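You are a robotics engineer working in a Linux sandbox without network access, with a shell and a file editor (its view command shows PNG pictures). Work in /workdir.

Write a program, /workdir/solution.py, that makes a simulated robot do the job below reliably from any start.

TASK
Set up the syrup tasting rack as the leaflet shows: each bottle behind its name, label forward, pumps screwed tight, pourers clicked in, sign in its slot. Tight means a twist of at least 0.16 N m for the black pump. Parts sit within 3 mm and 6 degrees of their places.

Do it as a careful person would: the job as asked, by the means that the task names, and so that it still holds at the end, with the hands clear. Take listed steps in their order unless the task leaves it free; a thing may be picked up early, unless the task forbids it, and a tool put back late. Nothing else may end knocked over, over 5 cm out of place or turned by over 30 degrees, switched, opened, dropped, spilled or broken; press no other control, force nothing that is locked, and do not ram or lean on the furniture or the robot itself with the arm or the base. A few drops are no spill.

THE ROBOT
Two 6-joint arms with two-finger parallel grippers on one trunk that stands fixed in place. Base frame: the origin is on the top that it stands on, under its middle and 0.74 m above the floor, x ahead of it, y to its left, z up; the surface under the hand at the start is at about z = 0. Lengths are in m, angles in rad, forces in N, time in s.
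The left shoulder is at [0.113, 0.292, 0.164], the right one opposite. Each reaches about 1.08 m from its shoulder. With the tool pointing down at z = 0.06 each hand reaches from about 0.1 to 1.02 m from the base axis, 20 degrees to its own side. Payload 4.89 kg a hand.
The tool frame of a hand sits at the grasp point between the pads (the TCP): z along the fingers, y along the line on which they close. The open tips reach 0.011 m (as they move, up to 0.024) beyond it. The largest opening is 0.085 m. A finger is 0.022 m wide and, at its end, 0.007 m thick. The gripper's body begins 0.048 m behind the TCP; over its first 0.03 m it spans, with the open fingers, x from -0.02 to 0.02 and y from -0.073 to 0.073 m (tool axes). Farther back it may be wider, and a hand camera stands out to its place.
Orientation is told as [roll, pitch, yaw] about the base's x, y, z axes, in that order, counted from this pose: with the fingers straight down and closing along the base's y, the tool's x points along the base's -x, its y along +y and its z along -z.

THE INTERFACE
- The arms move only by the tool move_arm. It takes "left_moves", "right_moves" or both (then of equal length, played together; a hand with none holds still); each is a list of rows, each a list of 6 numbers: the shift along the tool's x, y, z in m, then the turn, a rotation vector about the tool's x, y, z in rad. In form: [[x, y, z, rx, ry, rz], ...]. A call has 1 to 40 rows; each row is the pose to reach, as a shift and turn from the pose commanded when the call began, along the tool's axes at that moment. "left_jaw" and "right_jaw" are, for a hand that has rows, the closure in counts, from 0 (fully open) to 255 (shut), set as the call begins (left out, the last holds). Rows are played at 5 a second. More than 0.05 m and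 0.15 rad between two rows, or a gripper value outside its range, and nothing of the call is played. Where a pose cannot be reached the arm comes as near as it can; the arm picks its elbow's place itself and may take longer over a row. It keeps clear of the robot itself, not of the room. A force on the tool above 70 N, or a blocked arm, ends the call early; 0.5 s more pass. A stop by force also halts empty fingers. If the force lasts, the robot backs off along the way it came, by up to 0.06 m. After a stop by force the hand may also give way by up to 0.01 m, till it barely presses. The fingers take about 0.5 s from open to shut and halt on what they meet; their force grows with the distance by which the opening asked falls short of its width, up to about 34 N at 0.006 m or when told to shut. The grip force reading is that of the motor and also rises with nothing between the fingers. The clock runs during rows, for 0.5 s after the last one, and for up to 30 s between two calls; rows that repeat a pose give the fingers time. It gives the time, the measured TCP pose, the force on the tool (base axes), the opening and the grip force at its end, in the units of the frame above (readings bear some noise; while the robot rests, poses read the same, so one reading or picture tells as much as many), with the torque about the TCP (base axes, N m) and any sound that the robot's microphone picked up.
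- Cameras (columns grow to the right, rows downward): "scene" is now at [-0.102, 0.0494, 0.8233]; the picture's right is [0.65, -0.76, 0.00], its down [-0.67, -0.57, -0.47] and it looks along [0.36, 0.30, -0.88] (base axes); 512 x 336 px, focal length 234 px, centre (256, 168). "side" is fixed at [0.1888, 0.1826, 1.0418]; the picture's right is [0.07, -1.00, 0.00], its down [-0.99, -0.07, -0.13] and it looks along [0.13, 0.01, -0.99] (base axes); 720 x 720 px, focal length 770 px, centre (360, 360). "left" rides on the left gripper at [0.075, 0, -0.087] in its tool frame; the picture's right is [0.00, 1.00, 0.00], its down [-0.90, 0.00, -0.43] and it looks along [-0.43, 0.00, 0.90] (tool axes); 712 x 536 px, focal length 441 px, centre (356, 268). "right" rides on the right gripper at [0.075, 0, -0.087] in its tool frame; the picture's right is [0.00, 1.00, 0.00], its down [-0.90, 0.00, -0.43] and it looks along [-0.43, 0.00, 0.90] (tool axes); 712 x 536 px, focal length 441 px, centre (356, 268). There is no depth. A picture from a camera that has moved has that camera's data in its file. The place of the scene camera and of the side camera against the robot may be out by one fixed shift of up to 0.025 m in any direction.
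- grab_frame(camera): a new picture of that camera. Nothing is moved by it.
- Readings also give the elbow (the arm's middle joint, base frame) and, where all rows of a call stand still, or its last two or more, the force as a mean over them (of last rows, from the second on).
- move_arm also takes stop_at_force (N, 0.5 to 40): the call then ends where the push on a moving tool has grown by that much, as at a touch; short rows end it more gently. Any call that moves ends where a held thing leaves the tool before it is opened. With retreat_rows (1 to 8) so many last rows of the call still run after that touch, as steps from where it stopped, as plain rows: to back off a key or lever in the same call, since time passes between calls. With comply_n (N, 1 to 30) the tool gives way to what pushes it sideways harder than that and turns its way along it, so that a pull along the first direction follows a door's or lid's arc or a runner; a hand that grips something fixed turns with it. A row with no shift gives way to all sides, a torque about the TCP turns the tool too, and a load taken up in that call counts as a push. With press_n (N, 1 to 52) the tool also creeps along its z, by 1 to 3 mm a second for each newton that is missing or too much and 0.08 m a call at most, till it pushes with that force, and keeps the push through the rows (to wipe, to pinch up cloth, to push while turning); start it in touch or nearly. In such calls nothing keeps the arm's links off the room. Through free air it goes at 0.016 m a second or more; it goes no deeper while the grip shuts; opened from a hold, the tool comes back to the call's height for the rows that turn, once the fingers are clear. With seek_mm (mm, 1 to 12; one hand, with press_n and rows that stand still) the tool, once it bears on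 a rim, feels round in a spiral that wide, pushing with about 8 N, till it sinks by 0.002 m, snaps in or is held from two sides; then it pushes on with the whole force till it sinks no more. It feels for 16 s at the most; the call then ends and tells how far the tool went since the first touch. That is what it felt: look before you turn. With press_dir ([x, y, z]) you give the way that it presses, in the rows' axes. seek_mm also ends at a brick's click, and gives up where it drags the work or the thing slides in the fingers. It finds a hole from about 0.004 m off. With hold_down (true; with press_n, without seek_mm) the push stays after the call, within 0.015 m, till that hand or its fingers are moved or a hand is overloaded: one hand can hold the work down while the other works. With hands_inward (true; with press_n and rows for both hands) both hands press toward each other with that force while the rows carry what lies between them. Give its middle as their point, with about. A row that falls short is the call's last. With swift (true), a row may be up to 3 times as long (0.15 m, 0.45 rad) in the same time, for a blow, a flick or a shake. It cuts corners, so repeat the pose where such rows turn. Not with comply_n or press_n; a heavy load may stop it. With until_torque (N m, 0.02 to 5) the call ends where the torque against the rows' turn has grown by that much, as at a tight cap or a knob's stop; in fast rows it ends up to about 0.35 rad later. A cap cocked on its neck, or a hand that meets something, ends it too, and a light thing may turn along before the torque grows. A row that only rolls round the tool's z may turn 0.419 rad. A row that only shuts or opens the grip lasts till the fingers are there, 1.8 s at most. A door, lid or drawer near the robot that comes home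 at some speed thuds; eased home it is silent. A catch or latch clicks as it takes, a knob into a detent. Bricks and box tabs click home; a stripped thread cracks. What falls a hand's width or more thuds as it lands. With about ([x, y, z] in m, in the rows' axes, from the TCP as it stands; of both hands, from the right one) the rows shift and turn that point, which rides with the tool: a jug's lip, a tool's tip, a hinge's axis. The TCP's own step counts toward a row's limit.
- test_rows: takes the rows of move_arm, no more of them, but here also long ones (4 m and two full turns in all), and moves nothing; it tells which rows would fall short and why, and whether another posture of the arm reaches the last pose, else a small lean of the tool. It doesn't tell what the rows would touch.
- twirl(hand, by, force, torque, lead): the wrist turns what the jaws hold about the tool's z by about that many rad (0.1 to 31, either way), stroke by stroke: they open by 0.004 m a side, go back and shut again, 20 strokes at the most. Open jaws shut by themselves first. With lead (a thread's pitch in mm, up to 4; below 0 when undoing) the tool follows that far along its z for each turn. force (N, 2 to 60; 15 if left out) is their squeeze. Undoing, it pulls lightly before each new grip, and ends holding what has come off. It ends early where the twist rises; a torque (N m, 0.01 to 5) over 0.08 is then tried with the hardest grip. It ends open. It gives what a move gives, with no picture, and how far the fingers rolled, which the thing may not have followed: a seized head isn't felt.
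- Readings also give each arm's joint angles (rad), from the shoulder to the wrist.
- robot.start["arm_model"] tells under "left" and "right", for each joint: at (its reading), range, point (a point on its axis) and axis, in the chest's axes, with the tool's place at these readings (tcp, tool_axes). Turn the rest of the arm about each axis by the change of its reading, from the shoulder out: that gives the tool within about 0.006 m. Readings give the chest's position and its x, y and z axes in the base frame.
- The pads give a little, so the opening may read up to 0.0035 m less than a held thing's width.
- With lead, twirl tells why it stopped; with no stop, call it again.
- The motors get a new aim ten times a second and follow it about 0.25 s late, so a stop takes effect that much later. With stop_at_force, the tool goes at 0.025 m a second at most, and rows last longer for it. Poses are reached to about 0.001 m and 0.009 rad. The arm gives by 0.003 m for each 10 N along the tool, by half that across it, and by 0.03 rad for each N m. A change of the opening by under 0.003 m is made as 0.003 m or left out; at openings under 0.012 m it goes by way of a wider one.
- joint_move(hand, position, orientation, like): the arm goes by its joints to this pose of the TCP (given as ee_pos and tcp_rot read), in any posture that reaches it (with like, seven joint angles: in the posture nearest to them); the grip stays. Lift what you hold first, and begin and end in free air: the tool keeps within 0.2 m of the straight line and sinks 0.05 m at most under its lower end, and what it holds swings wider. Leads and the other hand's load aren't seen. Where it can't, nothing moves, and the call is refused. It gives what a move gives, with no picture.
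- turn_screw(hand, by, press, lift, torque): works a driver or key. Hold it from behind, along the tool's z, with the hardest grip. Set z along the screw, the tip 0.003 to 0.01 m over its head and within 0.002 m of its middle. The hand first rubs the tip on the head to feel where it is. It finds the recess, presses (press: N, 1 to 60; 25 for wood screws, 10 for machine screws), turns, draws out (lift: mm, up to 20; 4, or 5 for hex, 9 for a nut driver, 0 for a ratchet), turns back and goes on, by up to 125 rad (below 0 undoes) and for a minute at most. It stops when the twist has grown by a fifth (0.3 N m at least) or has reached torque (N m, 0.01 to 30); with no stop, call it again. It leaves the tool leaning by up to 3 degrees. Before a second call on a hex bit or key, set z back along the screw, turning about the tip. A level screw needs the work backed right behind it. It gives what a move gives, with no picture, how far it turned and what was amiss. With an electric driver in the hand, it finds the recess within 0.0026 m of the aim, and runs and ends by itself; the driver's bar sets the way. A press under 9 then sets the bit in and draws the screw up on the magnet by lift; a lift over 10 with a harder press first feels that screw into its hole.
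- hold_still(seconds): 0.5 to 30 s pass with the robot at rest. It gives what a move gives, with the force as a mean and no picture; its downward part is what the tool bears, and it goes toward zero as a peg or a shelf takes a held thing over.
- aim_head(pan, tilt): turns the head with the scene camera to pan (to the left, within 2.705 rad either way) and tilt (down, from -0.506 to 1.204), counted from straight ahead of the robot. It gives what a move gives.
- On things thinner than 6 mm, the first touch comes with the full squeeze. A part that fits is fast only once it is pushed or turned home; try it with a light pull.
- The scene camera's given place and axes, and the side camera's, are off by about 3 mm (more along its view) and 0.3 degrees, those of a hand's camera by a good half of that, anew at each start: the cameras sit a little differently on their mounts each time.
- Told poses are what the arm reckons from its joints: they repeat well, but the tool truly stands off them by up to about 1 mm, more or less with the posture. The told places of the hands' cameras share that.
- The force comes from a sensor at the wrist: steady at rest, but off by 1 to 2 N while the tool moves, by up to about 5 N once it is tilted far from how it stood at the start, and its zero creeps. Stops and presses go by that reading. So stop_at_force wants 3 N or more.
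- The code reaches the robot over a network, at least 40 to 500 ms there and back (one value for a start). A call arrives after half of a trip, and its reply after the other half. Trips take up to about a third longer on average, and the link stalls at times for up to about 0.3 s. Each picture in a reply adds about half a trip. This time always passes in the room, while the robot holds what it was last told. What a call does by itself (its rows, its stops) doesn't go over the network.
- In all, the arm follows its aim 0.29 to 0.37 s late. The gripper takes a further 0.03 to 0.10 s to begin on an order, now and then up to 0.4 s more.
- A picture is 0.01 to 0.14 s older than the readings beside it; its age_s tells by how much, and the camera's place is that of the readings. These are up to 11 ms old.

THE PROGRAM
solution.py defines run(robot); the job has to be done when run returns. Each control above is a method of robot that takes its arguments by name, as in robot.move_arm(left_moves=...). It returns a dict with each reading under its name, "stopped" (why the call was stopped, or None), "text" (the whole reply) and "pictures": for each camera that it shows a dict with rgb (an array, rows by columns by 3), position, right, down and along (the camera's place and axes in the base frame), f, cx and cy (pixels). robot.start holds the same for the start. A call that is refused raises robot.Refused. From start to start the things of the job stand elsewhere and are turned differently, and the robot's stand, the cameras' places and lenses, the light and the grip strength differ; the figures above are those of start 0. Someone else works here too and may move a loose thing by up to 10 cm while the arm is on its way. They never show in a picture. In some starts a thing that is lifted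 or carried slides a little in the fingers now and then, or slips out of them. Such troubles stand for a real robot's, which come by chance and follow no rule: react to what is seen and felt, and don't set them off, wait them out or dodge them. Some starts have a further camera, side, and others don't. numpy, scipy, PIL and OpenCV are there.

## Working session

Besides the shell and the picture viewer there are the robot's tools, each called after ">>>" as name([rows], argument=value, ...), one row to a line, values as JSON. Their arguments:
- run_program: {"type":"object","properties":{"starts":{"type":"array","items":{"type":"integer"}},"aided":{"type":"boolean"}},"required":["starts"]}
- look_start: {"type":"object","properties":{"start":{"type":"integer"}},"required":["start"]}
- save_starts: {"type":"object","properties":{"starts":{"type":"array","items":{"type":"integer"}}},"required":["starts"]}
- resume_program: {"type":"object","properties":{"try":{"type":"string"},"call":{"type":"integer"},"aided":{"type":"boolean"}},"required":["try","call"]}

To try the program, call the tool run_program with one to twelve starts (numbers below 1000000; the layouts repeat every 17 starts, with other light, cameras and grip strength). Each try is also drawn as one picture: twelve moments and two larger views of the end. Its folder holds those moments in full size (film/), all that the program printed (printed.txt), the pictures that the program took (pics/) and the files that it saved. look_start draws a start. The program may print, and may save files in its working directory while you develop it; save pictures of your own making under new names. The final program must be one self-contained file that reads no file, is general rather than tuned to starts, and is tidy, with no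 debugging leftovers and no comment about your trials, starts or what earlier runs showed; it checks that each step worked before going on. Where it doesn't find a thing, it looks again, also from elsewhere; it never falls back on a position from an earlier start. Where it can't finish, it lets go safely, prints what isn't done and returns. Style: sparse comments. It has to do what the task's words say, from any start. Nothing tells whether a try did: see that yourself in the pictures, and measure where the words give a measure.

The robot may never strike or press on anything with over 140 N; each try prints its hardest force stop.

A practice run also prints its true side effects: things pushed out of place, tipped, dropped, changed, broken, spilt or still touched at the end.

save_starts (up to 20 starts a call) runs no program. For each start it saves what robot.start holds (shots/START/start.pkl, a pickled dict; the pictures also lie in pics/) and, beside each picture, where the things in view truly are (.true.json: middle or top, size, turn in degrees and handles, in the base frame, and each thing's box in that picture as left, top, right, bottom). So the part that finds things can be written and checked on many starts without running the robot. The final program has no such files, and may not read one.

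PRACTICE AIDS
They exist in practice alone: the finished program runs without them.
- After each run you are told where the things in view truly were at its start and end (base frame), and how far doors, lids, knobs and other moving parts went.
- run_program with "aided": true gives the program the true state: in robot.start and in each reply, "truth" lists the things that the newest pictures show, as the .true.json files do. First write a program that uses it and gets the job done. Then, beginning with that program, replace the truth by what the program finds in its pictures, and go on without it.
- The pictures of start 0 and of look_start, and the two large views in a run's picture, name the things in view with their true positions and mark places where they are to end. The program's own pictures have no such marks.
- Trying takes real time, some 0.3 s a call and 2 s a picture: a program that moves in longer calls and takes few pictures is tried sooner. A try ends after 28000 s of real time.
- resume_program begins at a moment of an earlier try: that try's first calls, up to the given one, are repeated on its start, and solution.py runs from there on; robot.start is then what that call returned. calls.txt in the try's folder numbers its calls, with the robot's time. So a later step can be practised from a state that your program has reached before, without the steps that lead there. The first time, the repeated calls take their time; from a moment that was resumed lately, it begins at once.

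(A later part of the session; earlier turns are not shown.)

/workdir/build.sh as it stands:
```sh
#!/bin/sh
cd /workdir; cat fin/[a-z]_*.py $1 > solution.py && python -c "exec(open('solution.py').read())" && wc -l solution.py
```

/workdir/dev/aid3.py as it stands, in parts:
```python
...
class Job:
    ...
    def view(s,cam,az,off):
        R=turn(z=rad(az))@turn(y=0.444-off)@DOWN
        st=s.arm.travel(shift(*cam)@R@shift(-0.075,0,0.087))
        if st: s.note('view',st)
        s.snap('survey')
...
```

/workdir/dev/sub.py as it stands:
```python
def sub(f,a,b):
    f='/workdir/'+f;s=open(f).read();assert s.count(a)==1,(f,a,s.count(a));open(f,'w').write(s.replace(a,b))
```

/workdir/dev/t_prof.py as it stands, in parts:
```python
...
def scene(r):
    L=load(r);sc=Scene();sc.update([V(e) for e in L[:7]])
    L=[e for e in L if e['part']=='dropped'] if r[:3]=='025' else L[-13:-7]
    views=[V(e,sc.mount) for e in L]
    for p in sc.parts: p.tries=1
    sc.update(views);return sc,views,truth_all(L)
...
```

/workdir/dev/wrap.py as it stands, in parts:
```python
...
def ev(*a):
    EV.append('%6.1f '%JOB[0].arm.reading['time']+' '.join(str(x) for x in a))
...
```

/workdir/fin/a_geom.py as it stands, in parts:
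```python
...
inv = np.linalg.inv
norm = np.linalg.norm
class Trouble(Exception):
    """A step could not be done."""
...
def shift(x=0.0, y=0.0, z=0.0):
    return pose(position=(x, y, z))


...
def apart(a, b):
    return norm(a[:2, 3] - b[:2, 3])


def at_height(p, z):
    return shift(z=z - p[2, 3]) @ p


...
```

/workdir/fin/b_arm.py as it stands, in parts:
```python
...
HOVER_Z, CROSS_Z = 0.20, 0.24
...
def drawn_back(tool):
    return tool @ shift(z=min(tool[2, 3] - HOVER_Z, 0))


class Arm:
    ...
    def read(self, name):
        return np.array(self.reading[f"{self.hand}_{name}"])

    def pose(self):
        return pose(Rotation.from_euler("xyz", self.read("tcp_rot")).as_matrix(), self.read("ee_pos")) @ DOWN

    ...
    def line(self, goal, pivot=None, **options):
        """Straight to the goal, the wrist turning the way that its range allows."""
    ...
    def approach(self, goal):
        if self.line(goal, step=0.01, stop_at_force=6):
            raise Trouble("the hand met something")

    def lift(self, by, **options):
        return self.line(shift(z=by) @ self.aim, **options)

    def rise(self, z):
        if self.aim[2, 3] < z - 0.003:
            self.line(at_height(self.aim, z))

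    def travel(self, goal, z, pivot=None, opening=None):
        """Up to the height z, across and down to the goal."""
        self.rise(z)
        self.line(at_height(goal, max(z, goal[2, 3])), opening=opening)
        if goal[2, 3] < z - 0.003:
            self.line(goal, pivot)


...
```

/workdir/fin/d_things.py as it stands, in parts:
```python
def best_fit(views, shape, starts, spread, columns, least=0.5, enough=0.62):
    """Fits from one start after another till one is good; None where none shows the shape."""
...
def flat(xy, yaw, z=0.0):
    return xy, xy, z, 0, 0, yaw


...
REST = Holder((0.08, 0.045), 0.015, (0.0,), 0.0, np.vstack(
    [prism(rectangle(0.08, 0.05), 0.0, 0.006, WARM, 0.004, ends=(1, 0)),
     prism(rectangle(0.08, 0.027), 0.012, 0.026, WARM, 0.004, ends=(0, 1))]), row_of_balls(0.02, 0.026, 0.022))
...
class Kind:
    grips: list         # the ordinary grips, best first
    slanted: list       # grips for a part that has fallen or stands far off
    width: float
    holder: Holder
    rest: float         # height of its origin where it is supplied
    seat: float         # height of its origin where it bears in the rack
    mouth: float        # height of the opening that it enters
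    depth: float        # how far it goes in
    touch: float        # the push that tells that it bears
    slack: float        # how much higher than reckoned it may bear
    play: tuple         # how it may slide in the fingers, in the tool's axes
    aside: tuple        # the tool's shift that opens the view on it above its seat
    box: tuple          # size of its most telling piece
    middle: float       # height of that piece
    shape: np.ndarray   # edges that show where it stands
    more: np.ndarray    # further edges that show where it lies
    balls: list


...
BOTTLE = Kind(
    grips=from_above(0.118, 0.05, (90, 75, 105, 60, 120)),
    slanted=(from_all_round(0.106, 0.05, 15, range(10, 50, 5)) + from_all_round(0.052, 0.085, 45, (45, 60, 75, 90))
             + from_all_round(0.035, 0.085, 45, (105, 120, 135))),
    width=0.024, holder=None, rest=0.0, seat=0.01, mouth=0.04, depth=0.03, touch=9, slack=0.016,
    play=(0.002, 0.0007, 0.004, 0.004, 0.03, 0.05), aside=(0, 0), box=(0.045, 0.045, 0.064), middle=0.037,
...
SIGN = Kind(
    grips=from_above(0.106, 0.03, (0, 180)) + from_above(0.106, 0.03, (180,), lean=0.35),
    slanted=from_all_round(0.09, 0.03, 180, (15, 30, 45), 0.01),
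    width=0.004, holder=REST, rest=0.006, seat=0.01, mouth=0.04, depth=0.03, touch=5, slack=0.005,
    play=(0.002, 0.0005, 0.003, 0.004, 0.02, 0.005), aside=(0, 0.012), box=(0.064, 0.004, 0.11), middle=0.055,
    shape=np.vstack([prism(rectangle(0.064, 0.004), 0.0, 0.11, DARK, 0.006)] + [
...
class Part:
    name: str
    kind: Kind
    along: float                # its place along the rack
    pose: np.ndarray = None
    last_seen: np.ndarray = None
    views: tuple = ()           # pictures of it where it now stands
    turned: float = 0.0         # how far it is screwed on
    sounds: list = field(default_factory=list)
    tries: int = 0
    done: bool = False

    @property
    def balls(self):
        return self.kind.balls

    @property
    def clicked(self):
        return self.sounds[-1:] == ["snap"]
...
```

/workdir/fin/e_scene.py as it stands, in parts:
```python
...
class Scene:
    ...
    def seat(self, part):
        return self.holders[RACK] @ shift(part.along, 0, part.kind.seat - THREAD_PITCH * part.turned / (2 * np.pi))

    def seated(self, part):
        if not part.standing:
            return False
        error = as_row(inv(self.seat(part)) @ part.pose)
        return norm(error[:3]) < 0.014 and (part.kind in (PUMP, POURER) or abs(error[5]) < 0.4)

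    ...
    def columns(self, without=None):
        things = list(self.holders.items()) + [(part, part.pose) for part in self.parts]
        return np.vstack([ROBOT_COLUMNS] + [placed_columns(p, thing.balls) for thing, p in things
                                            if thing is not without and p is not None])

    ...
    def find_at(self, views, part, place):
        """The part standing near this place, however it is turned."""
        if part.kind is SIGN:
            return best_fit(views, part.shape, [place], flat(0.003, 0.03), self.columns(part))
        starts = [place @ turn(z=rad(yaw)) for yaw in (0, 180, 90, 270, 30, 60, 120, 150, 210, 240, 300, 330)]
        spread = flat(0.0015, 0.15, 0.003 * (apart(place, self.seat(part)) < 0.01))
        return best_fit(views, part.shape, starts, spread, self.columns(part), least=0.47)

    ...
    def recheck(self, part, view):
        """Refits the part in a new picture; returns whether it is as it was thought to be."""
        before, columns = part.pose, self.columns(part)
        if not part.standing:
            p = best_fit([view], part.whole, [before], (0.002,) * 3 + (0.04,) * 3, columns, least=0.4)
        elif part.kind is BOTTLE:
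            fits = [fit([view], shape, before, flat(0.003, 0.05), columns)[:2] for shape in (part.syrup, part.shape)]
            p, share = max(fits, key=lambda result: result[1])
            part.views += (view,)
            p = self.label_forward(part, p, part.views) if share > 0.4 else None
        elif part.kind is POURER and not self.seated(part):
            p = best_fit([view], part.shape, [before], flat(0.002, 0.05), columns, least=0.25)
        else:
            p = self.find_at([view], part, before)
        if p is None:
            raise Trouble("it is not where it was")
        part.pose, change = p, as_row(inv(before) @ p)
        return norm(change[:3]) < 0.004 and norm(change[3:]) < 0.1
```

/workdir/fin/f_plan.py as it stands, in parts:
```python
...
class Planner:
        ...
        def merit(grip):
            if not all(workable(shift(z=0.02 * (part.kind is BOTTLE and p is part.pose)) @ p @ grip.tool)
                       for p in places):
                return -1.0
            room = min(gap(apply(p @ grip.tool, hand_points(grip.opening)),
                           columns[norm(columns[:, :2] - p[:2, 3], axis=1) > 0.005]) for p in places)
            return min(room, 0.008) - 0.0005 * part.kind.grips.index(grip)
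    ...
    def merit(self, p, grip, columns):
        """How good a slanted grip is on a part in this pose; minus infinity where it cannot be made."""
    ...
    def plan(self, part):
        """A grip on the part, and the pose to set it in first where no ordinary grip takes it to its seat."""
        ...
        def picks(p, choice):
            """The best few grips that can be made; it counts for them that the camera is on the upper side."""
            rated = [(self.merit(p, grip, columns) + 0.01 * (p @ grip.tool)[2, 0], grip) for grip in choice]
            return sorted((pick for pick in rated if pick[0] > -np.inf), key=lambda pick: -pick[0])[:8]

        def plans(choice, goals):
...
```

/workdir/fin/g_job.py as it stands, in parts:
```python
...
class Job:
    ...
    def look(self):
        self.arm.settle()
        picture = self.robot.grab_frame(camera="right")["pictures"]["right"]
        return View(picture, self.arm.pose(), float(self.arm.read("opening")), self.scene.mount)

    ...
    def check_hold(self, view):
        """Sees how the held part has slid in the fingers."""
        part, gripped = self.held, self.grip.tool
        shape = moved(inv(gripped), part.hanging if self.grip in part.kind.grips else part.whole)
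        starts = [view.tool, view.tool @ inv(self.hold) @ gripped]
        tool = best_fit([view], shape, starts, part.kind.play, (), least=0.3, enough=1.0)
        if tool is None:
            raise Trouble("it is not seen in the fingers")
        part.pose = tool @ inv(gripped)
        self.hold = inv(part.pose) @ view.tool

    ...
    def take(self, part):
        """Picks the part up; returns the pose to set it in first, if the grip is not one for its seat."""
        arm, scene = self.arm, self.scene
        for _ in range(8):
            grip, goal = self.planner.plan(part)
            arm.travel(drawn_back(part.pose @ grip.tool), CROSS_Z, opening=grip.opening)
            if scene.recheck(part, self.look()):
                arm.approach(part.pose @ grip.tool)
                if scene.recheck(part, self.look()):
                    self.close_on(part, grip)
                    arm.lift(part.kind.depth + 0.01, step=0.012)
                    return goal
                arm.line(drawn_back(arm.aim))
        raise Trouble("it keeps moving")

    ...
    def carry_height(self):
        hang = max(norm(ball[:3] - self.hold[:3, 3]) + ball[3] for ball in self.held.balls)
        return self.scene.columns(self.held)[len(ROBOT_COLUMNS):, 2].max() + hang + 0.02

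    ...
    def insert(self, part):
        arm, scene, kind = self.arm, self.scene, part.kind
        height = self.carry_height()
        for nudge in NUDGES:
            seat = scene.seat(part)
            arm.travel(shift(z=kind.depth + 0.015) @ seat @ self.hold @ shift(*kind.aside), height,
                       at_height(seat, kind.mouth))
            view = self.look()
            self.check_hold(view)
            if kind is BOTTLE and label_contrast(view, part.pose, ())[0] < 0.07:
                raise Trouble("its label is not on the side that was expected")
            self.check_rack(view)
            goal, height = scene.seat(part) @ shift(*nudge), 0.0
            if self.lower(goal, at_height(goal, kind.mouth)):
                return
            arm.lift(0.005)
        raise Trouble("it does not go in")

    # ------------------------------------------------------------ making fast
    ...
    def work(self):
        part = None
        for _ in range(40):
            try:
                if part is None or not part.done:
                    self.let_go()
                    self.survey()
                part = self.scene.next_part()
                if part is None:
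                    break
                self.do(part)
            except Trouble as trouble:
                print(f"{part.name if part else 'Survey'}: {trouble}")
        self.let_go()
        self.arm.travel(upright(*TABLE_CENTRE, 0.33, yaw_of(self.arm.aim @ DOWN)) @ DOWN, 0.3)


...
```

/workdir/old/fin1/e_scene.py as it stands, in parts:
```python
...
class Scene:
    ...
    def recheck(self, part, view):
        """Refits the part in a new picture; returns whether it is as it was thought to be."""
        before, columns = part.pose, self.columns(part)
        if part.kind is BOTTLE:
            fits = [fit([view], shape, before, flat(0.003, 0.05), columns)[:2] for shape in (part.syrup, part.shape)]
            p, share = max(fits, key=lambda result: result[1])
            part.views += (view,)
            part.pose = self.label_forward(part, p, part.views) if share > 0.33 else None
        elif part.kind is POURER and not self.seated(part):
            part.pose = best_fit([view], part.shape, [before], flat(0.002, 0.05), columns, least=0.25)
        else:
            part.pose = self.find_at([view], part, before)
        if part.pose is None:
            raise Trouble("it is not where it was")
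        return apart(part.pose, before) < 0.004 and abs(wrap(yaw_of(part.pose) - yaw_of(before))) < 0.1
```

```bash
cd /workdir && cat > /tmp/p.py <<'E'
exec(open('dev/sub.py').read())
sub('fin/d_things.py','''width=0.004, holder=REST, rest=0.006, seat=0.01, mouth=0.04, depth=0.03, touch=5, slack=0.005,
    play=(0.002, 0.0005, 0.003, 0.004, 0.02, 0.005)''','''width=0.004, holder=REST, rest=0.006, seat=0.01, mouth=0.04, depth=0.038, touch=5, slack=0.013,
    play=(0.001, 0.0005, 0.0007, 0.004, 0.02, 0.005)''')
sub('fin/d_things.py','''# how far it goes in''','''# the lift that frees it''')
sub('fin/d_things.py','''    tries: int = 0
''','''    failed_grips: list = field(default_factory=list)
    tries: int = 0
''')
sub('fin/e_scene.py','''        if part.kind is SIGN:
            return best_fit(views, part.shape, [place], flat(0.003, 0.03), self.columns(part))
''','''        if part.kind is SIGN:
            return best_fit(views, part.shape, [at_height(place, SIGN.seat if self.seated(part) else place[2, 3])],
                            flat(0.003, 0.03), self.columns(part), least=0.42)
''')
sub('fin/e_scene.py','''if share > 0.4 else None''','''if share > 0.33 else None''')
sub('fin/g_job.py','''        starts = [view.tool, view.tool @ inv(self.hold) @ gripped]
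''','''        starts = [view.tool @ inv(self.hold) @ gripped] + [view.tool] * (part.kind is not SIGN)
''')
sub('fin/g_job.py','''            grip, goal = self.planner.plan(part)
            arm.travel(drawn_back(part.pose @ grip.tool), CROSS_Z, opening=grip.opening)
            if scene.recheck(part, self.look()):
                arm.approach(part.pose @ grip.tool)
                if scene.recheck(part, self.look()):
''','''            grip, goal = self.planner.plan(part)
            self.grip = grip
            arm.travel(drawn_back(part.pose @ grip.tool), CROSS_Z, opening=grip.opening)
            if scene.recheck(part, self.look()):
                arm.approach(part.pose @ grip.tool)
                if goal is not None or scene.recheck(part, self.look()):
''')
sub('fin/g_job.py','''                return
            arm.lift(0.005)
''','''                return
            if kind is SIGN:    # it is seen edge-on, so only the rim tells how far it has slid down
                self.hold = inv(at_height(part.pose, kind.mouth - 0.001)) @ arm.pose()
            arm.lift(0.005)
''')
sub('fin/g_job.py','''                print(f"{part.name if part else 'Survey'}: {trouble}")
''','''                print(f"{part.name if part else 'Survey'}: {trouble}")
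                if part:
                    part.failed_grips.append(self.grip)
''')
sub('fin/f_plan.py','''            rated = [(self.merit(p, grip, columns) + 0.01 * (p @ grip.tool)[2, 0], grip) for grip in choice]
''','''            rated = [(self.merit(p, grip, columns) + 0.01 * (p @ grip.tool)[2, 0]
                      - 0.005 * part.failed_grips.count(grip), grip) for grip in choice]
''')
E
python /tmp/p.py
cat > dev/x_drop.py <<'E'

# ---- injected drops: KINDS are dropped once each in their first carry; only they (and their bottles) are worked on
_insert=Job.insert;DROP={};RNG=[None]
def insert(s,part):
    if DROP.get(part.name):
        DROP[part.name]-=1;a=s.arm;rng=RNG[0];h=s.carry_height()
        if rng.random()<.6:
            a.rise(a.aim[2,3]+rng.uniform(.2,1)*(h-a.aim[2,3]));d=rng.normal(size=2);d*=.03/norm(d)
        else:
            g=s.scene.seat(part)[:3,3];f=rng.uniform(.1,.6)
            a.rise(h);d=(g-a.aim[:3,3])[:2];a.line(shift(*(d*f))@a.aim);d*=.03/norm(d)
        ev('DROP',part.name,a.aim[:3,3]*1000)
        a.play([shift(*(d*k))@a.aim for k in (.5,1,1.5)],.05)
        raise Trouble('it left the tool (injected)')
    _insert(s,part)
Job.insert=insert
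_next=Scene.next_part
def next_part(s):
    if RNG[0] is None:
        RNG[0]=rng=np.random.default_rng(int(abs(s.parts[0].pose[0,3])*1e7)%100000);P=s.parts
        names=CHOOSE(P,rng)
        for n in names: DROP[n]=1
        need={p.along for p in P if p.name in names and p.kind is not SIGN}
        s.wanted=[p for p in P if p.name in names or (p.kind is BOTTLE and p.along in need)]
    for p in s.wanted:
        if not p.done and p.tries<TRIES: return p
Scene.next_part=next_part
TRIES=5
E
cat > dev/x_bot.py <<'E'
def CHOOSE(P,rng): return [P[i].name for i in rng.permutation(5)[:2]]
E
sed -n '/def find_at/,/def find_fallen/p' fin/e_scene.py
```

```text
    def find_at(self, views, part, place):
        """The part standing near this place, however it is turned."""
        if part.kind is SIGN:
            return best_fit(views, part.shape, [at_height(place, SIGN.seat if self.seated(part) else place[2, 3])],
                            flat(0.003, 0.03), self.columns(part), least=0.42)
        starts = [place @ turn(z=rad(yaw)) for yaw in (0, 180, 90, 270, 30, 60, 120, 150, 210, 240, 300, 330)]
        spread = flat(0.0015, 0.15, 0.003 * (apart(place, self.seat(part)) < 0.01))
        return best_fit(views, part.shape, starts, spread, self.columns(part), least=0.47)

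    def find_fallen(self, views, part):
```

```bash
cd /workdir && cat > /tmp/p.py <<'E'
exec(open('dev/sub.py').read())
sub('fin/e_scene.py','''        if part.kind is SIGN:
            return best_fit(views, part.shape, [at_height(place, SIGN.seat if self.seated(part) else place[2, 3])],
                            flat(0.003, 0.03), self.columns(part), least=0.42)
''','''        racked, columns = apart(place, self.seat(part)) < 0.01, self.columns(part)
        if part.kind is SIGN:
            start = at_height(place, SIGN.seat if racked else SIGN.rest)
            return best_fit(views, part.shape, [start], flat(0.003, 0.03), columns, least=0.42)
''')
sub('fin/e_scene.py','''        spread = flat(0.0015, 0.15, 0.003 * (apart(place, self.seat(part)) < 0.01))
        return best_fit(views, part.shape, starts, spread, self.columns(part), least=0.47)
''','''        return best_fit(views, part.shape, starts, flat(0.0015, 0.15, 0.003 * racked), columns, least=0.47)
''')
E
python /tmp/p.py; ./build.sh "dev/wrap.py dev/x_drop.py dev/x_bot.py"
```

```text
1424 solution.py
```

>>> run_program(starts=[133,134,135,136,137,138,139,140], aided=true)

```text
start 133: the program ran to its end; ended at 672 s after 312 calls; force stops 0; side effects: none; picture: runs/027_start133/film.png
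truly, at the start (base frame, m): tasting rack middle [0.215, 0.267, 0.02], turned -144.0 degrees; rose sample bottle middle [0.411, 0.262, 0.056], turned -120.0 degrees; mint sample bottle middle [0.409, 0.128, 0.056], turned -157.0 degrees; mango sample bottle middle [0.36, 0.21, 0.056], turned -137.0 degrees; blueberry sample bottle middle [0.53, 0.319, 0.056], turned -137.0 degrees; caramel sample bottle middle [0.536, 0.171, 0.056], turned -108.0 degrees; tasting sign middle [0.18, 0.061, 0.061], turned -132.0 degrees; black pump middle [0.369, 0.023, 0.084], turned 59.0 degrees; black pump middle [0.334, -0.035, 0.084], turned 59.0 degrees; black pump middle [0.298, -0.093, 0.084], turned 59.0 degrees; steel pourer middle [0.302, 0.166, 0.045], turned -143.0 degrees; steel pourer middle [0.25, 0.127, 0.045], turned -143.0 degrees; pump stand middle [0.321, -0.027, 0.052], turned -31.0 degrees; pourer block middle [0.277, 0.145, 0.013], turned -143.0 degrees; sign rest middle [0.18, 0.061, 0.013], turned -132.0 degrees; leaflet middle [0.684, 0.097, 0.133], turned -134.0 degrees
truly, at the end (base frame, m): tasting rack middle [0.215, 0.267, 0.02], turned -144.0 degrees; rose sample bottle middle [0.411, 0.262, 0.056], turned -120.0 degrees; mint sample bottle middle [0.409, 0.128, 0.056], turned -157.0 degrees; mango sample bottle middle [0.245, 0.289, 0.066], turned -144.0 degrees; blueberry sample bottle middle [0.538, 0.442, 0.033], turned 179.0 degrees; caramel sample bottle middle [0.536, 0.171, 0.056], turned -108.0 degrees; tasting sign middle [0.18, 0.061, 0.061], turned -132.0 degrees; black pump middle [0.369, 0.023, 0.084], turned 59.0 degrees; black pump middle [0.334, -0.035, 0.084], turned 59.0 degrees; black pump middle [0.298, -0.093, 0.084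], turned 59.0 degrees; steel pourer middle [0.302, 0.166, 0.045], turned -143.0 degrees; steel pourer middle [0.25, 0.127, 0.045], turned -143.0 degrees; pourer block middle [0.277, 0.145, 0.013], turned -143.0 degrees; pump stand middle [0.321, -0.027, 0.052], turned -31.0 degrees; sign rest middle [0.18, 0.061, 0.013], turned -132.0 degrees; leaflet middle [0.684, 0.097, 0.133], turned -134.0 degrees
mango: it left the tool (injected)
blueberry: it left the tool (injected)
blueberry: the hand cannot get at it
blueberry: the hand cannot get at it
blueberry: the hand cannot get at it
blueberry: the hand cannot get at it
Not done: rose, mint, blueberry, caramel, rose pump, mango pump, caramel pump, mint pourer, blueberry pourer, sign
t 671.7 calls 312 pics 83 failed lowers 0

start 134: the program ran to its end; ended at 749 s after 312 calls; force stops 0; side effects: none; picture: runs/027_start134/film.png
truly, at the start (base frame, m): tasting rack middle [0.201, 0.232, 0.02], turned -144.0 degrees; rose sample bottle middle [0.421, 0.265, 0.056], turned -148.0 degrees; mint sample bottle middle [0.408, 0.124, 0.056], turned -158.0 degrees; mango sample bottle middle [0.358, 0.212, 0.056], turned -148.0 degrees; blueberry sample bottle middle [0.492, 0.325, 0.056], turned -152.0 degrees; caramel sample bottle middle [0.545, 0.249, 0.056], turned -168.0 degrees; tasting sign middle [0.242, -0.026, 0.061], turned -157.0 degrees; black pump middle [0.479, 0.054, 0.084], turned 44.0 degrees; black pump middle [0.43, 0.007, 0.084], turned 44.0 degrees; black pump middle [0.381, -0.04, 0.084], turned 44.0 degrees; steel pourer middle [0.285, 0.155, 0.045], turned -131.0 degrees; steel pourer middle [0.241, 0.106, 0.045], turned -131.0 degrees; pump stand middle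 [0.42, 0.017, 0.052], turned -46.0 degrees; sign rest middle [0.242, -0.026, 0.013], turned -157.0 degrees; pourer block middle [0.264, 0.13, 0.013], turned -131.0 degrees; leaflet middle [0.663, 0.009, 0.133], turned -136.0 degrees
truly, at the end (base frame, m): tasting rack middle [0.201, 0.232, 0.02], turned -144.0 degrees; rose sample bottle middle [0.421, 0.265, 0.056], turned -148.0 degrees; mint sample bottle middle [0.288, 0.296, 0.066], turned -144.0 degrees; mango sample bottle middle [0.369, 0.214, 0.056], turned -152.0 degrees; blueberry sample bottle middle [0.492, 0.325, 0.056], turned -152.0 degrees; caramel sample bottle middle [0.306, 0.234, 0.061], turned -155.0 degrees; tasting sign middle [0.242, -0.026, 0.061], turned -157.0 degrees; black pump middle [0.479, 0.054, 0.084], turned 44.0 degrees; black pump middle [0.43, 0.007, 0.084], turned 44.0 degrees; black pump middle [0.381, -0.04, 0.084], turned 44.0 degrees; steel pourer middle [0.285, 0.155, 0.045], turned -132.0 degrees; steel pourer middle [0.241, 0.106, 0.045], turned -132.0 degrees; pourer block middle [0.264, 0.129, 0.013], turned -131.0 degrees; pump stand middle [0.42, 0.017, 0.052], turned -46.0 degrees; sign rest middle [0.242, -0.026, 0.013], turned -157.0 degrees; leaflet middle [0.663, 0.009, 0.133], turned -136.0 degrees
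mint: it left the tool (injected)
caramel: it left the tool (injected)
caramel: it is not to be seen
caramel: it is not to be seen
caramel: it is not to be seen
caramel: it is not to be seen
Not done: rose, mango, blueberry, caramel, rose pump, mango pump, caramel pump, mint pourer, blueberry pourer, sign
t 748.4 calls 312 pics 83 failed lowers 0

start 135: the program ran to its end; ended at 245 s after 146 calls; force stops 0; side effects: none; picture: runs/027_start135/film.png
truly, at the start (base frame, m): tasting rack middle [0.19, 0.221, 0.02], turned -124.0 degrees; rose sample bottle middle [0.438, 0.268, 0.056], turned -149.0 degrees; mint sample bottle middle [0.49, 0.142, 0.056], turned -152.0 degrees; mango sample bottle middle [0.379, 0.223, 0.056], turned -46.0 degrees; blueberry sample bottle middle [0.492, 0.384, 0.056], turned -109.0 degrees; caramel sample bottle middle [0.557, 0.208, 0.056], turned -132.0 degrees; tasting sign middle [0.162, -0.016, 0.061], turned -148.0 degrees; black pump middle [0.399, 0.017, 0.084], turned 44.0 degrees; black pump middle [0.35, -0.03, 0.084], turned 44.0 degrees; black pump middle [0.301, -0.078, 0.084], turned 44.0 degrees; steel pourer middle [0.295, 0.141, 0.045], turned -133.0 degrees; steel pourer middle [0.25, 0.093, 0.045], turned -133.0 degrees; leaflet middle [0.62, -0.031, 0.133], turned -135.0 degrees; pump stand middle [0.34, -0.02, 0.052], turned -46.0 degrees; pourer block middle [0.274, 0.116, 0.013], turned -133.0 degrees; sign rest middle [0.162, -0.016, 0.013], turned -148.0 degrees
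truly, at the end (base frame, m): tasting rack middle [0.19, 0.221, 0.02], turned -124.0 degrees; rose sample bottle middle [0.289, 0.37, 0.066], turned -123.0 degrees; mint sample bottle middle [0.49, 0.142, 0.056], turned -152.0 degrees; mango sample bottle middle [0.21, 0.251, 0.066], turned -124.0 degrees; blueberry sample bottle middle [0.492, 0.384, 0.056], turned -109.0 degrees; caramel sample bottle middle [0.557, 0.208, 0.056], turned -132.0 degrees; tasting sign middle [0.162, -0.016, 0.061], turned -148.0 degrees; black pump middle [0.399, 0.017, 0.084], turned 44.0 degrees; black pump middle [0.35, -0.03, 0.084], turned 44.0 degrees; black pump middle [0.301, -0.078, 0.084], turned 44.0 degrees; steel pourer middle [0.295, 0.141, 0.045], turned -133.0 degrees; steel pourer middle [0.25, 0.093, 0.045], turned -133.0 degrees; pourer block middle [0.274, 0.116, 0.013], turned -133.0 degrees; pump stand middle [0.34, -0.02, 0.052], turned -46.0 degrees; sign rest middle [0.162, -0.016, 0.013], turned -148.0 degrees; leaflet middle [0.62, -0.031, 0.133], turned -135.0 degrees
rose: it left the tool (injected)
mango: it left the tool (injected)
Not done: mint, blueberry, caramel, rose pump, mango pump, caramel pump, mint pourer, blueberry pourer, sign
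t 244.8 calls 146 pics 30 failed lowers 0

start 136: the program ran to its end; ended at 352 s after 185 calls; force stops 0; side effects: none; picture: runs/027_start136/film.png
truly, at the start (base frame, m): tasting rack middle [0.227, 0.233, 0.02], turned -101.0 degrees; rose sample bottle middle [0.357, 0.316, 0.056], turned -80.0 degrees; mint sample bottle middle [0.477, 0.303, 0.056], turned -97.0 degrees; mango sample bottle middle [0.358, 0.238, 0.056], turned -81.0 degrees; blueberry sample bottle middle [0.365, 0.443, 0.056], turned -68.0 degrees; caramel sample bottle middle [0.454, 0.414, 0.056], turned -100.0 degrees; tasting sign middle [0.275, -0.076, 0.061], turned -108.0 degrees; black pump middle [0.518, 0.203, 0.084], turned 77.0 degrees; black pump middle [0.503, 0.136, 0.084], turned 77.0 degrees; black pump middle [0.488, 0.07, 0.084], turned 77.0 degrees; steel pourer middle [0.358, 0.151, 0.045], turned -73.0 degrees; steel pourer middle [0.377, 0.087, 0.045], turned -73.0 degrees; leaflet middle [0.698, 0.268, 0.133], turned -88.0 degrees; pump stand middle [0.489, 0.14, 0.052], turned -13.0 degrees; pourer block middle [0.369, 0.119, 0.013], turned -73.0 degrees; sign rest middle [0.275, -0.076, 0.013], turned -108.0 degrees
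truly, at the end (base frame, m): tasting rack middle [0.227, 0.233, 0.02], turned -101.0 degrees; rose sample bottle middle [0.357, 0.316, 0.056], turned -80.0 degrees; mint sample bottle middle [0.477, 0.303, 0.056], turned -97.0 degrees; mango sample bottle middle [0.233, 0.269, 0.066], turned -101.0 degrees; blueberry sample bottle middle [0.219, 0.197, 0.066], turned -101.0 degrees; caramel sample bottle middle [0.454, 0.414, 0.056], turned -100.0 degrees; tasting sign middle [0.275, -0.076, 0.061], turned -108.0 degrees; black pump middle [0.518, 0.203, 0.084], turned 77.0 degrees; black pump middle [0.503, 0.136, 0.084], turned 77.0 degrees; black pump middle [0.488, 0.07, 0.084], turned 77.0 degrees; steel pourer middle [0.358, 0.151, 0.045], turned -73.0 degrees; steel pourer middle [0.377, 0.087, 0.045], turned -73.0 degrees; pourer block middle [0.369, 0.119, 0.013], turned -73.0 degrees; pump stand middle [0.489, 0.14, 0.052], turned -13.0 degrees; sign rest middle [0.275, -0.076, 0.013], turned -108.0 degrees; leaflet middle [0.698, 0.268, 0.133], turned -88.0 degrees
mango: it left the tool (injected)
blueberry: it left the tool (injected)
Not done: rose, mint, caramel, rose pump, mango pump, caramel pump, mint pourer, blueberry pourer, sign
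t 351.6 calls 185 pics 37 failed lowers 0

start 137: the program ran to its end; ended at 1128 s after 476 calls; force stops 0; side effects: none; picture: runs/027_start137/film.png
truly, at the start (base frame, m): tasting rack middle [0.211, 0.255, 0.02], turned -135.0 degrees; rose sample bottle middle [0.409, 0.263, 0.056], turned -91.0 degrees; mint sample bottle middle [0.442, 0.114, 0.056], turned -51.0 degrees; mango sample bottle middle [0.338, 0.209, 0.056], turned -126.0 degrees; blueberry sample bottle middle [0.456, 0.36, 0.056], turned -112.0 degrees; caramel sample bottle middle [0.497, 0.229, 0.056], turned -161.0 degrees; tasting sign middle [0.141, -0.005, 0.061], turned -144.0 degrees; black pump middle [0.309, -0.007, 0.084], turned 43.0 degrees; black pump middle [0.258, -0.053, 0.084], turned 43.0 degrees; black pump middle [0.208, -0.099, 0.084], turned 43.0 degrees; steel pourer middle [0.282, 0.137, 0.045], turned -143.0 degrees; steel pourer middle [0.23, 0.098, 0.045], turned -143.0 degrees; pump stand middle [0.249, -0.042, 0.052], turned -47.0 degrees; pourer block middle [0.257, 0.116, 0.013], turned -143.0 degrees; leaflet middle [0.652, 0.078, 0.133], turned -143.0 degrees; sign rest middle [0.141, -0.005, 0.013], turned -144.0 degrees
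truly, at the end (base frame, m): tasting rack middle [0.211, 0.256, 0.02], turned -135.0 degrees; rose sample bottle middle [0.409, 0.263, 0.056], turned -91.0 degrees; mint sample bottle middle [0.442, 0.114, 0.056], turned -51.0 degrees; mango sample bottle middle [0.338, 0.209, 0.056], turned -126.0 degrees; blueberry sample bottle middle [0.498, 0.45, 0.025], turned 63.0 degrees; caramel sample bottle middle [0.243, 0.185, 0.025], turned -42.0 degrees; tasting sign middle [0.141, -0.005, 0.061], turned -144.0 degrees; black pump middle [0.309, -0.007, 0.084], turned 43.0 degrees; black pump middle [0.258, -0.053, 0.084], turned 43.0 degrees; black pump middle [0.208, -0.099, 0.084], turned 43.0 degrees; steel pourer middle [0.284, 0.127, 0.045], turned -145.0 degrees; steel pourer middle [0.229, 0.092, 0.045], turned -157.0 degrees; pourer block middle [0.257, 0.108, 0.013], turned -147.0 degrees; pump stand middle [0.249, -0.042, 0.052], turned -47.0 degrees; leaflet middle [0.652, 0.078, 0.133], turned -143.0 degrees; sign rest middle [0.141, -0.005, 0.013], turned -144.0 degrees
blueberry: it left the tool (injected)
blueberry: the hand cannot get at it
blueberry: the hand cannot get at it
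blueberry: the hand cannot get at it
blueberry: the hand cannot get at it
caramel: it left the tool (injected)
caramel: it is not to be seen
caramel: it is not to be seen
caramel: the hand cannot get at it
caramel: the hand cannot get at it
Not done: rose, mint, mango, blueberry, caramel, rose pump, mango pump, caramel pump, mint pourer, blueberry pourer, sign
t 1127.6 calls 476 pics 134 failed lowers 0

start 138: the program ran to its end; ended at 967 s after 453 calls; force stops 0; side effects: none; picture: runs/027_start138/film.png
truly, at the start (base frame, m): tasting rack middle [0.211, 0.207, 0.02], turned -136.0 degrees; rose sample bottle middle [0.413, 0.25, 0.056], turned -127.0 degrees; mint sample bottle middle [0.463, 0.146, 0.056], turned -122.0 degrees; mango sample bottle middle [0.377, 0.183, 0.056], turned -127.0 degrees; blueberry sample bottle middle [0.464, 0.372, 0.056], turned -88.0 degrees; caramel sample bottle middle [0.522, 0.08, 0.056], turned -141.0 degrees; tasting sign middle [0.169, 0.01, 0.061], turned -134.0 degrees; black pump middle [0.387, 0.045, 0.084], turned 32.0 degrees; black pump middle [0.329, 0.008, 0.084], turned 32.0 degrees; black pump middle [0.272, -0.028, 0.084], turned 32.0 degrees; steel pourer middle [0.277, 0.15, 0.045], turned -128.0 degrees; steel pourer middle [0.236, 0.098, 0.045], turned -128.0 degrees; pump stand middle [0.322, 0.02, 0.052], turned -58.0 degrees; leaflet middle [0.664, 0.015, 0.133], turned -135.0 degrees; pourer block middle [0.258, 0.124, 0.013], turned -128.0 degrees; sign rest middle [0.169, 0.01, 0.013], turned -134.0 degrees
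truly, at the end (base frame, m): tasting rack middle [0.211, 0.207, 0.02], turned -136.0 degrees; rose sample bottle middle [0.339, 0.333, 0.066], turned -136.0 degrees; mint sample bottle middle [0.463, 0.145, 0.056], turned -122.0 degrees; mango sample bottle middle [0.408, 0.161, 0.056], turned -139.0 degrees; blueberry sample bottle middle [0.372, 0.213, 0.059], turned -11.0 degrees; caramel sample bottle middle [0.522, 0.08, 0.056], turned -141.0 degrees; tasting sign middle [0.169, 0.01, 0.061], turned -134.0 degrees; black pump middle [0.387, 0.045, 0.084], turned 32.0 degrees; black pump middle [0.329, 0.008, 0.084], turned 32.0 degrees; black pump middle [0.272, -0.028, 0.084], turned 32.0 degrees; steel pourer middle [0.277, 0.15, 0.045], turned -128.0 degrees; steel pourer middle [0.236, 0.098, 0.045], turned -128.0 degrees; pourer block middle [0.258, 0.124, 0.013], turned -128.0 degrees; pump stand middle [0.322, 0.02, 0.052], turned -58.0 degrees; sign rest middle [0.169, 0.01, 0.013], turned -134.0 degrees; leaflet middle [0.664, 0.015, 0.133], turned -135.0 degrees
rose: it left the tool (injected)
blueberry: it left the tool (injected)
blueberry: it is not where it was
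blueberry: it is not where it was
blueberry: it is not where it was
Not done: mint, mango, blueberry, caramel, rose pump, mango pump, caramel pump, mint pourer, blueberry pourer, sign
t 967.1 calls 453 pics 109 failed lowers 0

start 139: the program ran to its end; ended at 904 s after 340 calls; force stops 0; side effects: none; picture: runs/027_start139/film.png
truly, at the start (base frame, m): tasting rack middle [0.2, 0.259, 0.02], turned -132.0 degrees; rose sample bottle middle [0.42, 0.262, 0.056], turned -152.0 degrees; mint sample bottle middle [0.475, 0.137, 0.056], turned 107.0 degrees; mango sample bottle middle [0.347, 0.225, 0.056], turned -130.0 degrees; blueberry sample bottle middle [0.471, 0.347, 0.056], turned -141.0 degrees; caramel sample bottle middle [0.561, 0.268, 0.056], turned -138.0 degrees; tasting sign middle [0.171, 0.009, 0.061], turned -148.0 degrees; black pump middle [0.413, 0.061, 0.084], turned 42.0 degrees; black pump middle [0.362, 0.016, 0.084], turned 42.0 degrees; black pump middle [0.311, -0.029, 0.084], turned 42.0 degrees; steel pourer middle [0.28, 0.14, 0.045], turned -131.0 degrees; steel pourer middle [0.237, 0.091, 0.045], turned -131.0 degrees; pump stand middle [0.353, 0.027, 0.052], turned -48.0 degrees; leaflet middle [0.614, 0.005, 0.133], turned -143.0 degrees; pourer block middle [0.26, 0.115, 0.013], turned -131.0 degrees; sign rest middle [0.171, 0.009, 0.013], turned -148.0 degrees
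truly, at the end (base frame, m): tasting rack middle [0.2, 0.259, 0.02], turned -132.0 degrees; rose sample bottle middle [0.42, 0.262, 0.056], turned -152.0 degrees; mint sample bottle middle [0.481, 0.072, 0.025], turned -93.0 degrees; mango sample bottle middle [0.224, 0.287, 0.066], turned -131.0 degrees; blueberry sample bottle middle [0.471, 0.347, 0.056], turned -141.0 degrees; caramel sample bottle middle [0.561, 0.268, 0.056], turned -138.0 degrees; tasting sign middle [0.171, 0.009, 0.061], turned -148.0 degrees; black pump middle [0.413, 0.061, 0.084], turned 42.0 degrees; black pump middle [0.362, 0.016, 0.084], turned 42.0 degrees; black pump middle [0.311, -0.029, 0.084], turned 42.0 degrees; steel pourer middle [0.28, 0.14, 0.045], turned -131.0 degrees; steel pourer middle [0.237, 0.091, 0.045], turned -131.0 degrees; pourer block middle [0.26, 0.115, 0.013], turned -131.0 degrees; pump stand middle [0.353, 0.027, 0.052], turned -48.0 degrees; sign rest middle [0.171, 0.009, 0.013], turned -148.0 degrees; leaflet middle [0.62, -0.005, 0.133], turned -142.0 degrees
mint: stopped in row 4 (right hand): the held thing left the tool; the commanded pose is now the measured one
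mint: the hand cannot get at it
mint: the hand cannot get at it
mint: the hand cannot get at it
mint: the hand cannot get at it
mango: it left the tool (injected)
Not done: rose, mint, blueberry, caramel, rose pump, mango pump, caramel pump, mint pourer, blueberry pourer, sign
t 904.0 calls 340 pics 91 failed lowers 0

start 140: the program ran to its end; ended at 873 s after 399 calls; force stops 0; side effects: none; picture: runs/027_start140/film.png
truly, at the start (base frame, m): tasting rack middle [0.179, 0.306, 0.02], turned -141.0 degrees; rose sample bottle middle [0.395, 0.309, 0.056], turned -123.0 degrees; mint sample bottle middle [0.424, 0.195, 0.056], turned -131.0 degrees; mango sample bottle middle [0.348, 0.228, 0.056], turned -152.0 degrees; blueberry sample bottle middle [0.426, 0.394, 0.056], turned -107.0 degrees; caramel sample bottle middle [0.493, 0.142, 0.056], turned -151.0 degrees; tasting sign middle [0.113, 0.044, 0.061], turned -146.0 degrees; black pump middle [0.39, 0.04, 0.084], turned 15.0 degrees; black pump middle [0.324, 0.022, 0.084], turned 15.0 degrees; black pump middle [0.258, 0.005, 0.084], turned 15.0 degrees; steel pourer middle [0.234, 0.202, 0.045], turned -127.0 degrees; steel pourer middle [0.194, 0.149, 0.045], turned -127.0 degrees; leaflet middle [0.629, 0.053, 0.133], turned -136.0 degrees; pump stand middle [0.321, 0.036, 0.052], turned -75.0 degrees; pourer block middle [0.215, 0.175, 0.013], turned -127.0 degrees
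truly, at the end (base frame, m): tasting rack middle [0.179, 0.306, 0.02], turned -141.0 degrees; rose sample bottle middle [0.395, 0.309, 0.056], turned -123.0 degrees; mint sample bottle middle [0.471, 0.199, 0.025], turned -73.0 degrees; mango sample bottle middle [0.348, 0.228, 0.056], turned -152.0 degrees; blueberry sample bottle middle [0.151, 0.283, 0.066], turned -141.0 degrees; caramel sample bottle middle [0.499, 0.135, 0.056], turned -162.0 degrees; tasting sign middle [0.113, 0.044, 0.061], turned -146.0 degrees; black pump middle [0.39, 0.04, 0.084], turned 15.0 degrees; black pump middle [0.324, 0.022, 0.084], turned 15.0 degrees; black pump middle [0.258, 0.005, 0.084], turned 15.0 degrees; steel pourer middle [0.234, 0.202, 0.045], turned -127.0 degrees; steel pourer middle [0.194, 0.149, 0.045], turned -127.0 degrees; pump stand middle [0.321, 0.036, 0.052], turned -75.0 degrees; pourer block middle [0.215, 0.175, 0.013], turned -127.0 degrees; leaflet middle [0.629, 0.053, 0.133], turned -136.0 degrees; sign rest middle [0.113, 0.044, 0.013], turned -146.0 degrees
mint: it left the tool (injected)
mint: the hand cannot get at it
mint: the hand cannot get at it
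mint: the hand cannot get at it
mint: the hand cannot get at it
blueberry: it left the tool (injected)
Not done: rose, mint, mango, caramel, rose pump, mango pump, caramel pump, mint pourer, blueberry pourer, sign
t 872.9 calls 399 pics 104 failed lowers 0
```

```bash
cd /workdir && for s in 133 134 137 138 139 140; do echo "#### $s"; grep -E "DROP|update|plan|raised|left the|lower|recheck" runs/027_start$s/events.txt | grep -v "take raised" | sed -e 's/array//g' | cut -c1-150 | awk '{k=$2" "$3" "$4" "$5; if(k!=p)print; p=k}' | head -24; done
```

```text
#### 133
  42.2 update 4 missing [] fallen [] pic 5
  56.3 recheck True [ 0.2 -0.1 -0.   0.1  0. ] pic 6
  61.9 recheck True [-0.   0.2 -0.   0.1  0. ] pic 7
  69.6 DROP mango [308.8 244.3 289.1]
 106.7 update 4 missing [] fallen [] pic 13
 117.1 recheck True [ 0.4  0.6 -0.  -0.4  0. ] pic 14
 122.8 recheck True [ 0.1  0.4  0.  -0.2  0. ] pic 15
 137.9 lower True [-0.9 -0.4 -0.4 -0.1  0.1 -0.1]
 143.0 recheck True [-0.1  0.3 -0.4 -0.4  0. ] pic 17
 149.7 recheck True [ 0.2  0.7 -0.  -0.1  0. ] pic 18
 155.3 recheck True [ 0.1  1.2 -0.  -0.2  0. ] pic 19
 162.0 DROP blueberry [530.7 318.  283.3]
 199.2 update 4 missing ['blueberry'] fallen [] pic 25
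 241.2 update 4 missing [] fallen [('blueberry', ([537.5, 385.5,  32.5]), ([0., 1., 0.]))] pic 32
 241.2 plan raised the hand cannot get at it
 303.0 update 4 missing ['blueberry'] fallen [] pic 38
 339.5 update 4 missing [] fallen [('blueberry', ([537.2, 385.6,  33.2]), ([ 0.,  1., -0.]))] pic 44
 339.5 plan raised the hand cannot get at it
 400.9 update 4 missing ['blueberry'] fallen [] pic 50
 441.4 update 4 missing [] fallen [('blueberry', ([538. , 385.8,  31.3]), ([0., 1., 0.]))] pic 57
 441.4 plan raised the hand cannot get at it
 502.4 update 4 missing ['blueberry'] fallen [] pic 63
 544.2 update 4 missing [] fallen [('blueberry', ([537.7, 385.6,  31.9]), ([0., 1., 0.]))] pic 70
 544.2 plan raised the hand cannot get at it
#### 134
  45.2 update 4 missing [] fallen [] pic 5
  62.0 recheck True [ 0.1 -0.3  0.  -0.1  0. ] pic 6
  75.2 DROP mint [407.6 124.2 261. ]
 117.2 update 4 missing [] fallen [] pic 13
 131.2 recheck True [ 0.8 -0.5  0.  -0.1  0. ] pic 14
 154.8 lower True [ 0.2 -0.3 -0.2 -0.2 -0.2  0.1]
 160.5 recheck True [-0.  -0.3 -0.2  0.2  0. ] pic 17
 168.0 recheck True [ 0.5 -0.5 -0.   0.2  0. ] pic 18
 174.2 recheck True [ 0.8 -0.1 -0.   0.4  0. ] pic 19
 184.0 DROP caramel [294.1 201.8 289. ]
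 225.9 update 4 missing ['caramel'] fallen [] pic 25
#### 137
  41.2 update 4 missing [] fallen [] pic 5
  55.3 recheck True [-1.3 -0.  -0.  -0.3  0. ] pic 6
  61.0 recheck True [-1.   0.2 -0.  -0.2  0. ] pic 7
  67.0 DROP blueberry [456.6 360.9 223.2]
 104.8 update 4 missing ['blueberry'] fallen [] pic 13
 148.4 update 4 missing [] fallen [('blueberry', ([473.1, 401.3,  23.7]), ([0.5, 0.9, 0. ]))] pic 20
 148.4 plan raised the hand cannot get at it
 210.6 update 4 missing ['blueberry'] fallen [] pic 26
 248.6 update 4 missing [] fallen [('blueberry', ([473.2, 401.1,  23.5]), ([0.5, 0.9, 0. ]))] pic 32
 248.6 plan raised the hand cannot get at it
 310.4 update 4 missing ['blueberry'] fallen [] pic 38
 353.4 update 4 missing [] fallen [('blueberry', ([473.5, 401.5,  22.7]), ([0.5, 0.9, 0. ]))] pic 45
 353.4 plan raised the hand cannot get at it
 416.3 update 4 missing ['blueberry'] fallen [] pic 51
 459.6 update 4 missing [] fallen [('blueberry', ([473.3, 401.3,  22.8]), ([0.5, 0.9, 0. ]))] pic 58
 459.6 plan raised the hand cannot get at it
 521.7 update 4 missing ['blueberry'] fallen [] pic 64
 558.0 update 4 missing [] fallen [('blueberry', ([473.6, 400.9,  23.8]), ([0.5, 0.9, 0. ]))] pic 69
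 591.8 recheck True [-0.2 -0.7 -0.   0.2  0. ] pic 70
 597.6 recheck True [-0.1 -0.2 -0.   0.   0. ] pic 71
 606.1 DROP caramel [305.6 203.1 288.8]
 643.5 update 4 missing ['blueberry', 'caramel'] fallen [] pic 77
 687.5 update 4 missing ['caramel'] fallen [('blueberry', ([473.5, 400.9,  23.5]), ([0.5, 0.9, 0. ]))] pic 84
 749.8 update 4 missing ['blueberry', 'caramel'] fallen [] pic 90
#### 138
  40.4 update 4 missing [] fallen [] pic 5
  55.3 recheck True [-0.7  0.   0.  -0.3  0. ] pic 6
  60.8 recheck True [-1.   0.6  0.  -0.4  0. ] pic 7
  68.2 DROP rose [384.5 283.  289.1]
 103.5 update 4 missing ['rose'] fallen [] pic 13
 146.5 update 4 missing [] fallen [('rose', ([392.5, 285.3,  26.3]), ([ 0.9,  0.4, -0. ]))] pic 20
 146.5 plan grip [  0.   12.   52.  -69.3 -69.3 -69.3] lean 7 7 goal [494.5 238.1  27.4] 90
 181.7 recheck True [-54.5  -0.9  54.5  67.9  90. ] pic 21
 205.1 lower True [-0.4 -1.3 -0.2 -0.2  0.1  0.2]
 244.6 update 4 missing ['rose'] fallen [] pic 27
 288.6 update 4 missing [] fallen [('rose', ([496.8, 240.4,  25.1]), ([-0.8,  0.5,  0. ]))] pic 34
 288.6 plan grip [  0.    8.5  60.5 -35.2 -35.2 -84.9] lean 44 45 goal [421.1 277.5   0. ] 0
 325.7 recheck True [-56.1  -0.1  56.   69.1  90. ] pic 35
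 348.3 lower True [ 0.1 -0.6  0.9 -0.1  0.2  0.1]
 387.9 update 4 missing [] fallen [] pic 41
 397.8 recheck True [-0.1 -0.2  0.  -0.1  0. ] pic 42
 403.2 recheck True [ 0.3  0.2 -0.   0.3  0. ] pic 43
 420.0 lower True [ 0.3 -0.9 -0.4 -0.3 -0.  -0.3]
 424.9 recheck True [-0.2 -0.4 -0.3  0.   0. ] pic 45
 424.9 plan grip [  0.5  -2.  117.8   6.5   8.5 -74.8] lean 9 9 goal [463.8 258.9   0. ] 0
 438.7 recheck True [-0.2  0.5  0.  -0.   0. ] pic 46
 464.4 lower True [ 0.3  0.2  0.6  0.1  0.  -0.1]
 502.4 update 4 missing [] fallen [] pic 52
 512.2 recheck True [ 0.3 -0.3  0.   0.1  0. ] pic 53
#### 139
  50.4 update 4 missing [] fallen [] pic 5
  65.0 recheck False [-0.3 -0.4 -0.   0.5  0. ] pic 6
  74.9 recheck True [ 0.8  0.  -0.   0.4  0. ] pic 7
  82.0 recheck True [ 0.7  0.  -0.   0.5  0. ] pic 8
  86.6    call 39 move_arm stopped in row 4 (right hand): the held thing left the tool; the comma [] [475.  137.3 158. ] [0.0, 0.0, -0.2]
 140.7 update 4 missing ['mint'] fallen [] pic 14
 193.2 update 4 missing [] fallen [('mint', ([483.6, 127.8,  24. ]), ([-0.1, -1. ,  0. ]))] pic 21
 193.2 plan raised the hand cannot get at it
 263.8 update 4 missing ['mint'] fallen [] pic 27
 316.8 update 4 missing [] fallen [('mint', ([483.3, 127.7,  24.3]), ([-0.1, -1. ,  0. ]))] pic 34
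 316.8 plan raised the hand cannot get at it
 387.6 update 4 missing ['mint'] fallen [] pic 40
 430.9 update 4 missing [] fallen [('mint', ([483.4, 128.2,  23.9]), ([-0.1, -1. , -0. ]))] pic 46
 430.9 plan raised the hand cannot get at it
 502.2 update 4 missing ['mint'] fallen [] pic 52
 554.8 update 4 missing [] fallen [('mint', ([483.7, 127.9,  23.7]), ([-0.1, -1. ,  0. ]))] pic 59
 554.8 plan raised the hand cannot get at it
 624.4 update 4 missing ['mint'] fallen [] pic 65
 670.5 update 4 missing [] fallen [('mint', ([483.3, 127.8,  23.8]), ([-0.1, -1. ,  0. ]))] pic 71
 708.2 recheck True [ 1.4 -0.9 -0.   0.3  0. ] pic 72
 715.0 recheck True [ 1.  -0.7 -0.   0.1  0. ] pic 73
 723.8 DROP mango [345.8 224.8 274.3]
 770.7 update 4 missing ['mint'] fallen [] pic 79
 822.9 update 4 missing [] fallen [('mint', ([483.4, 128.2,  24.1]), ([-0.1, -1. ,  0. ]))] pic 86
#### 140
  41.5 update 4 missing [] fallen [] pic 5
  55.6 recheck True [-0.7 -0.9 -0.  -0.3  0. ] pic 6
  61.1 recheck True [-0.5 -0.9 -0.  -0.3  0. ] pic 7
  68.3 DROP mint [403.4 218.8 288.9]
 104.0 update 4 missing ['mint'] fallen [] pic 13
 144.1 update 4 missing [] fallen [('mint', ([418.9, 183.6,  26.7]), ([ 1. ,  0.3, -0. ]))] pic 20
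 144.1 plan raised the hand cannot get at it
 205.2 update 4 missing ['mint'] fallen [] pic 26
 240.7 update 4 missing [] fallen [('mint', ([418.9, 183.7,  27.1]), ([ 1. ,  0.3, -0. ]))] pic 32
 240.7 plan raised the hand cannot get at it
 301.4 update 4 missing ['mint'] fallen [] pic 38
 341.4 update 4 missing [] fallen [('mint', ([418.7, 183.7,  27.1]), ([ 1. ,  0.3, -0. ]))] pic 45
 341.4 plan raised the hand cannot get at it
 403.0 update 4 missing ['mint'] fallen [] pic 51
 443.6 update 4 missing [] fallen [('mint', ([419. , 183.3,  26.9]), ([ 1. ,  0.3, -0. ]))] pic 58
 443.6 plan raised the hand cannot get at it
 504.4 update 4 missing ['mint'] fallen [] pic 64
 539.9 update 4 missing [] fallen [('mint', ([418.6, 184.2,  27.1]), ([ 1. ,  0.3, -0. ]))] pic 70
 539.9 plan grip [  0.5  -2.  117.8   6.5   8.5 -74.8] lean 10 9 goal [278.  119.6   0. ] 0
 579.1 recheck True [-0.5  0.9  0.  -0.4  0. ] pic 71
 597.2 lower True [ 0.2 -0.2 -0.4  0.  -0.   0.1]
 636.5 update 4 missing ['mint'] fallen [] pic 77
 676.4 update 4 missing [] fallen [('mint', ([418.8, 183.6,  26.7]), ([ 1. ,  0.3, -0. ]))] pic 84
 713.5 recheck True [-1.5 -1.1 -0.  -0.3  0. ] pic 85
```

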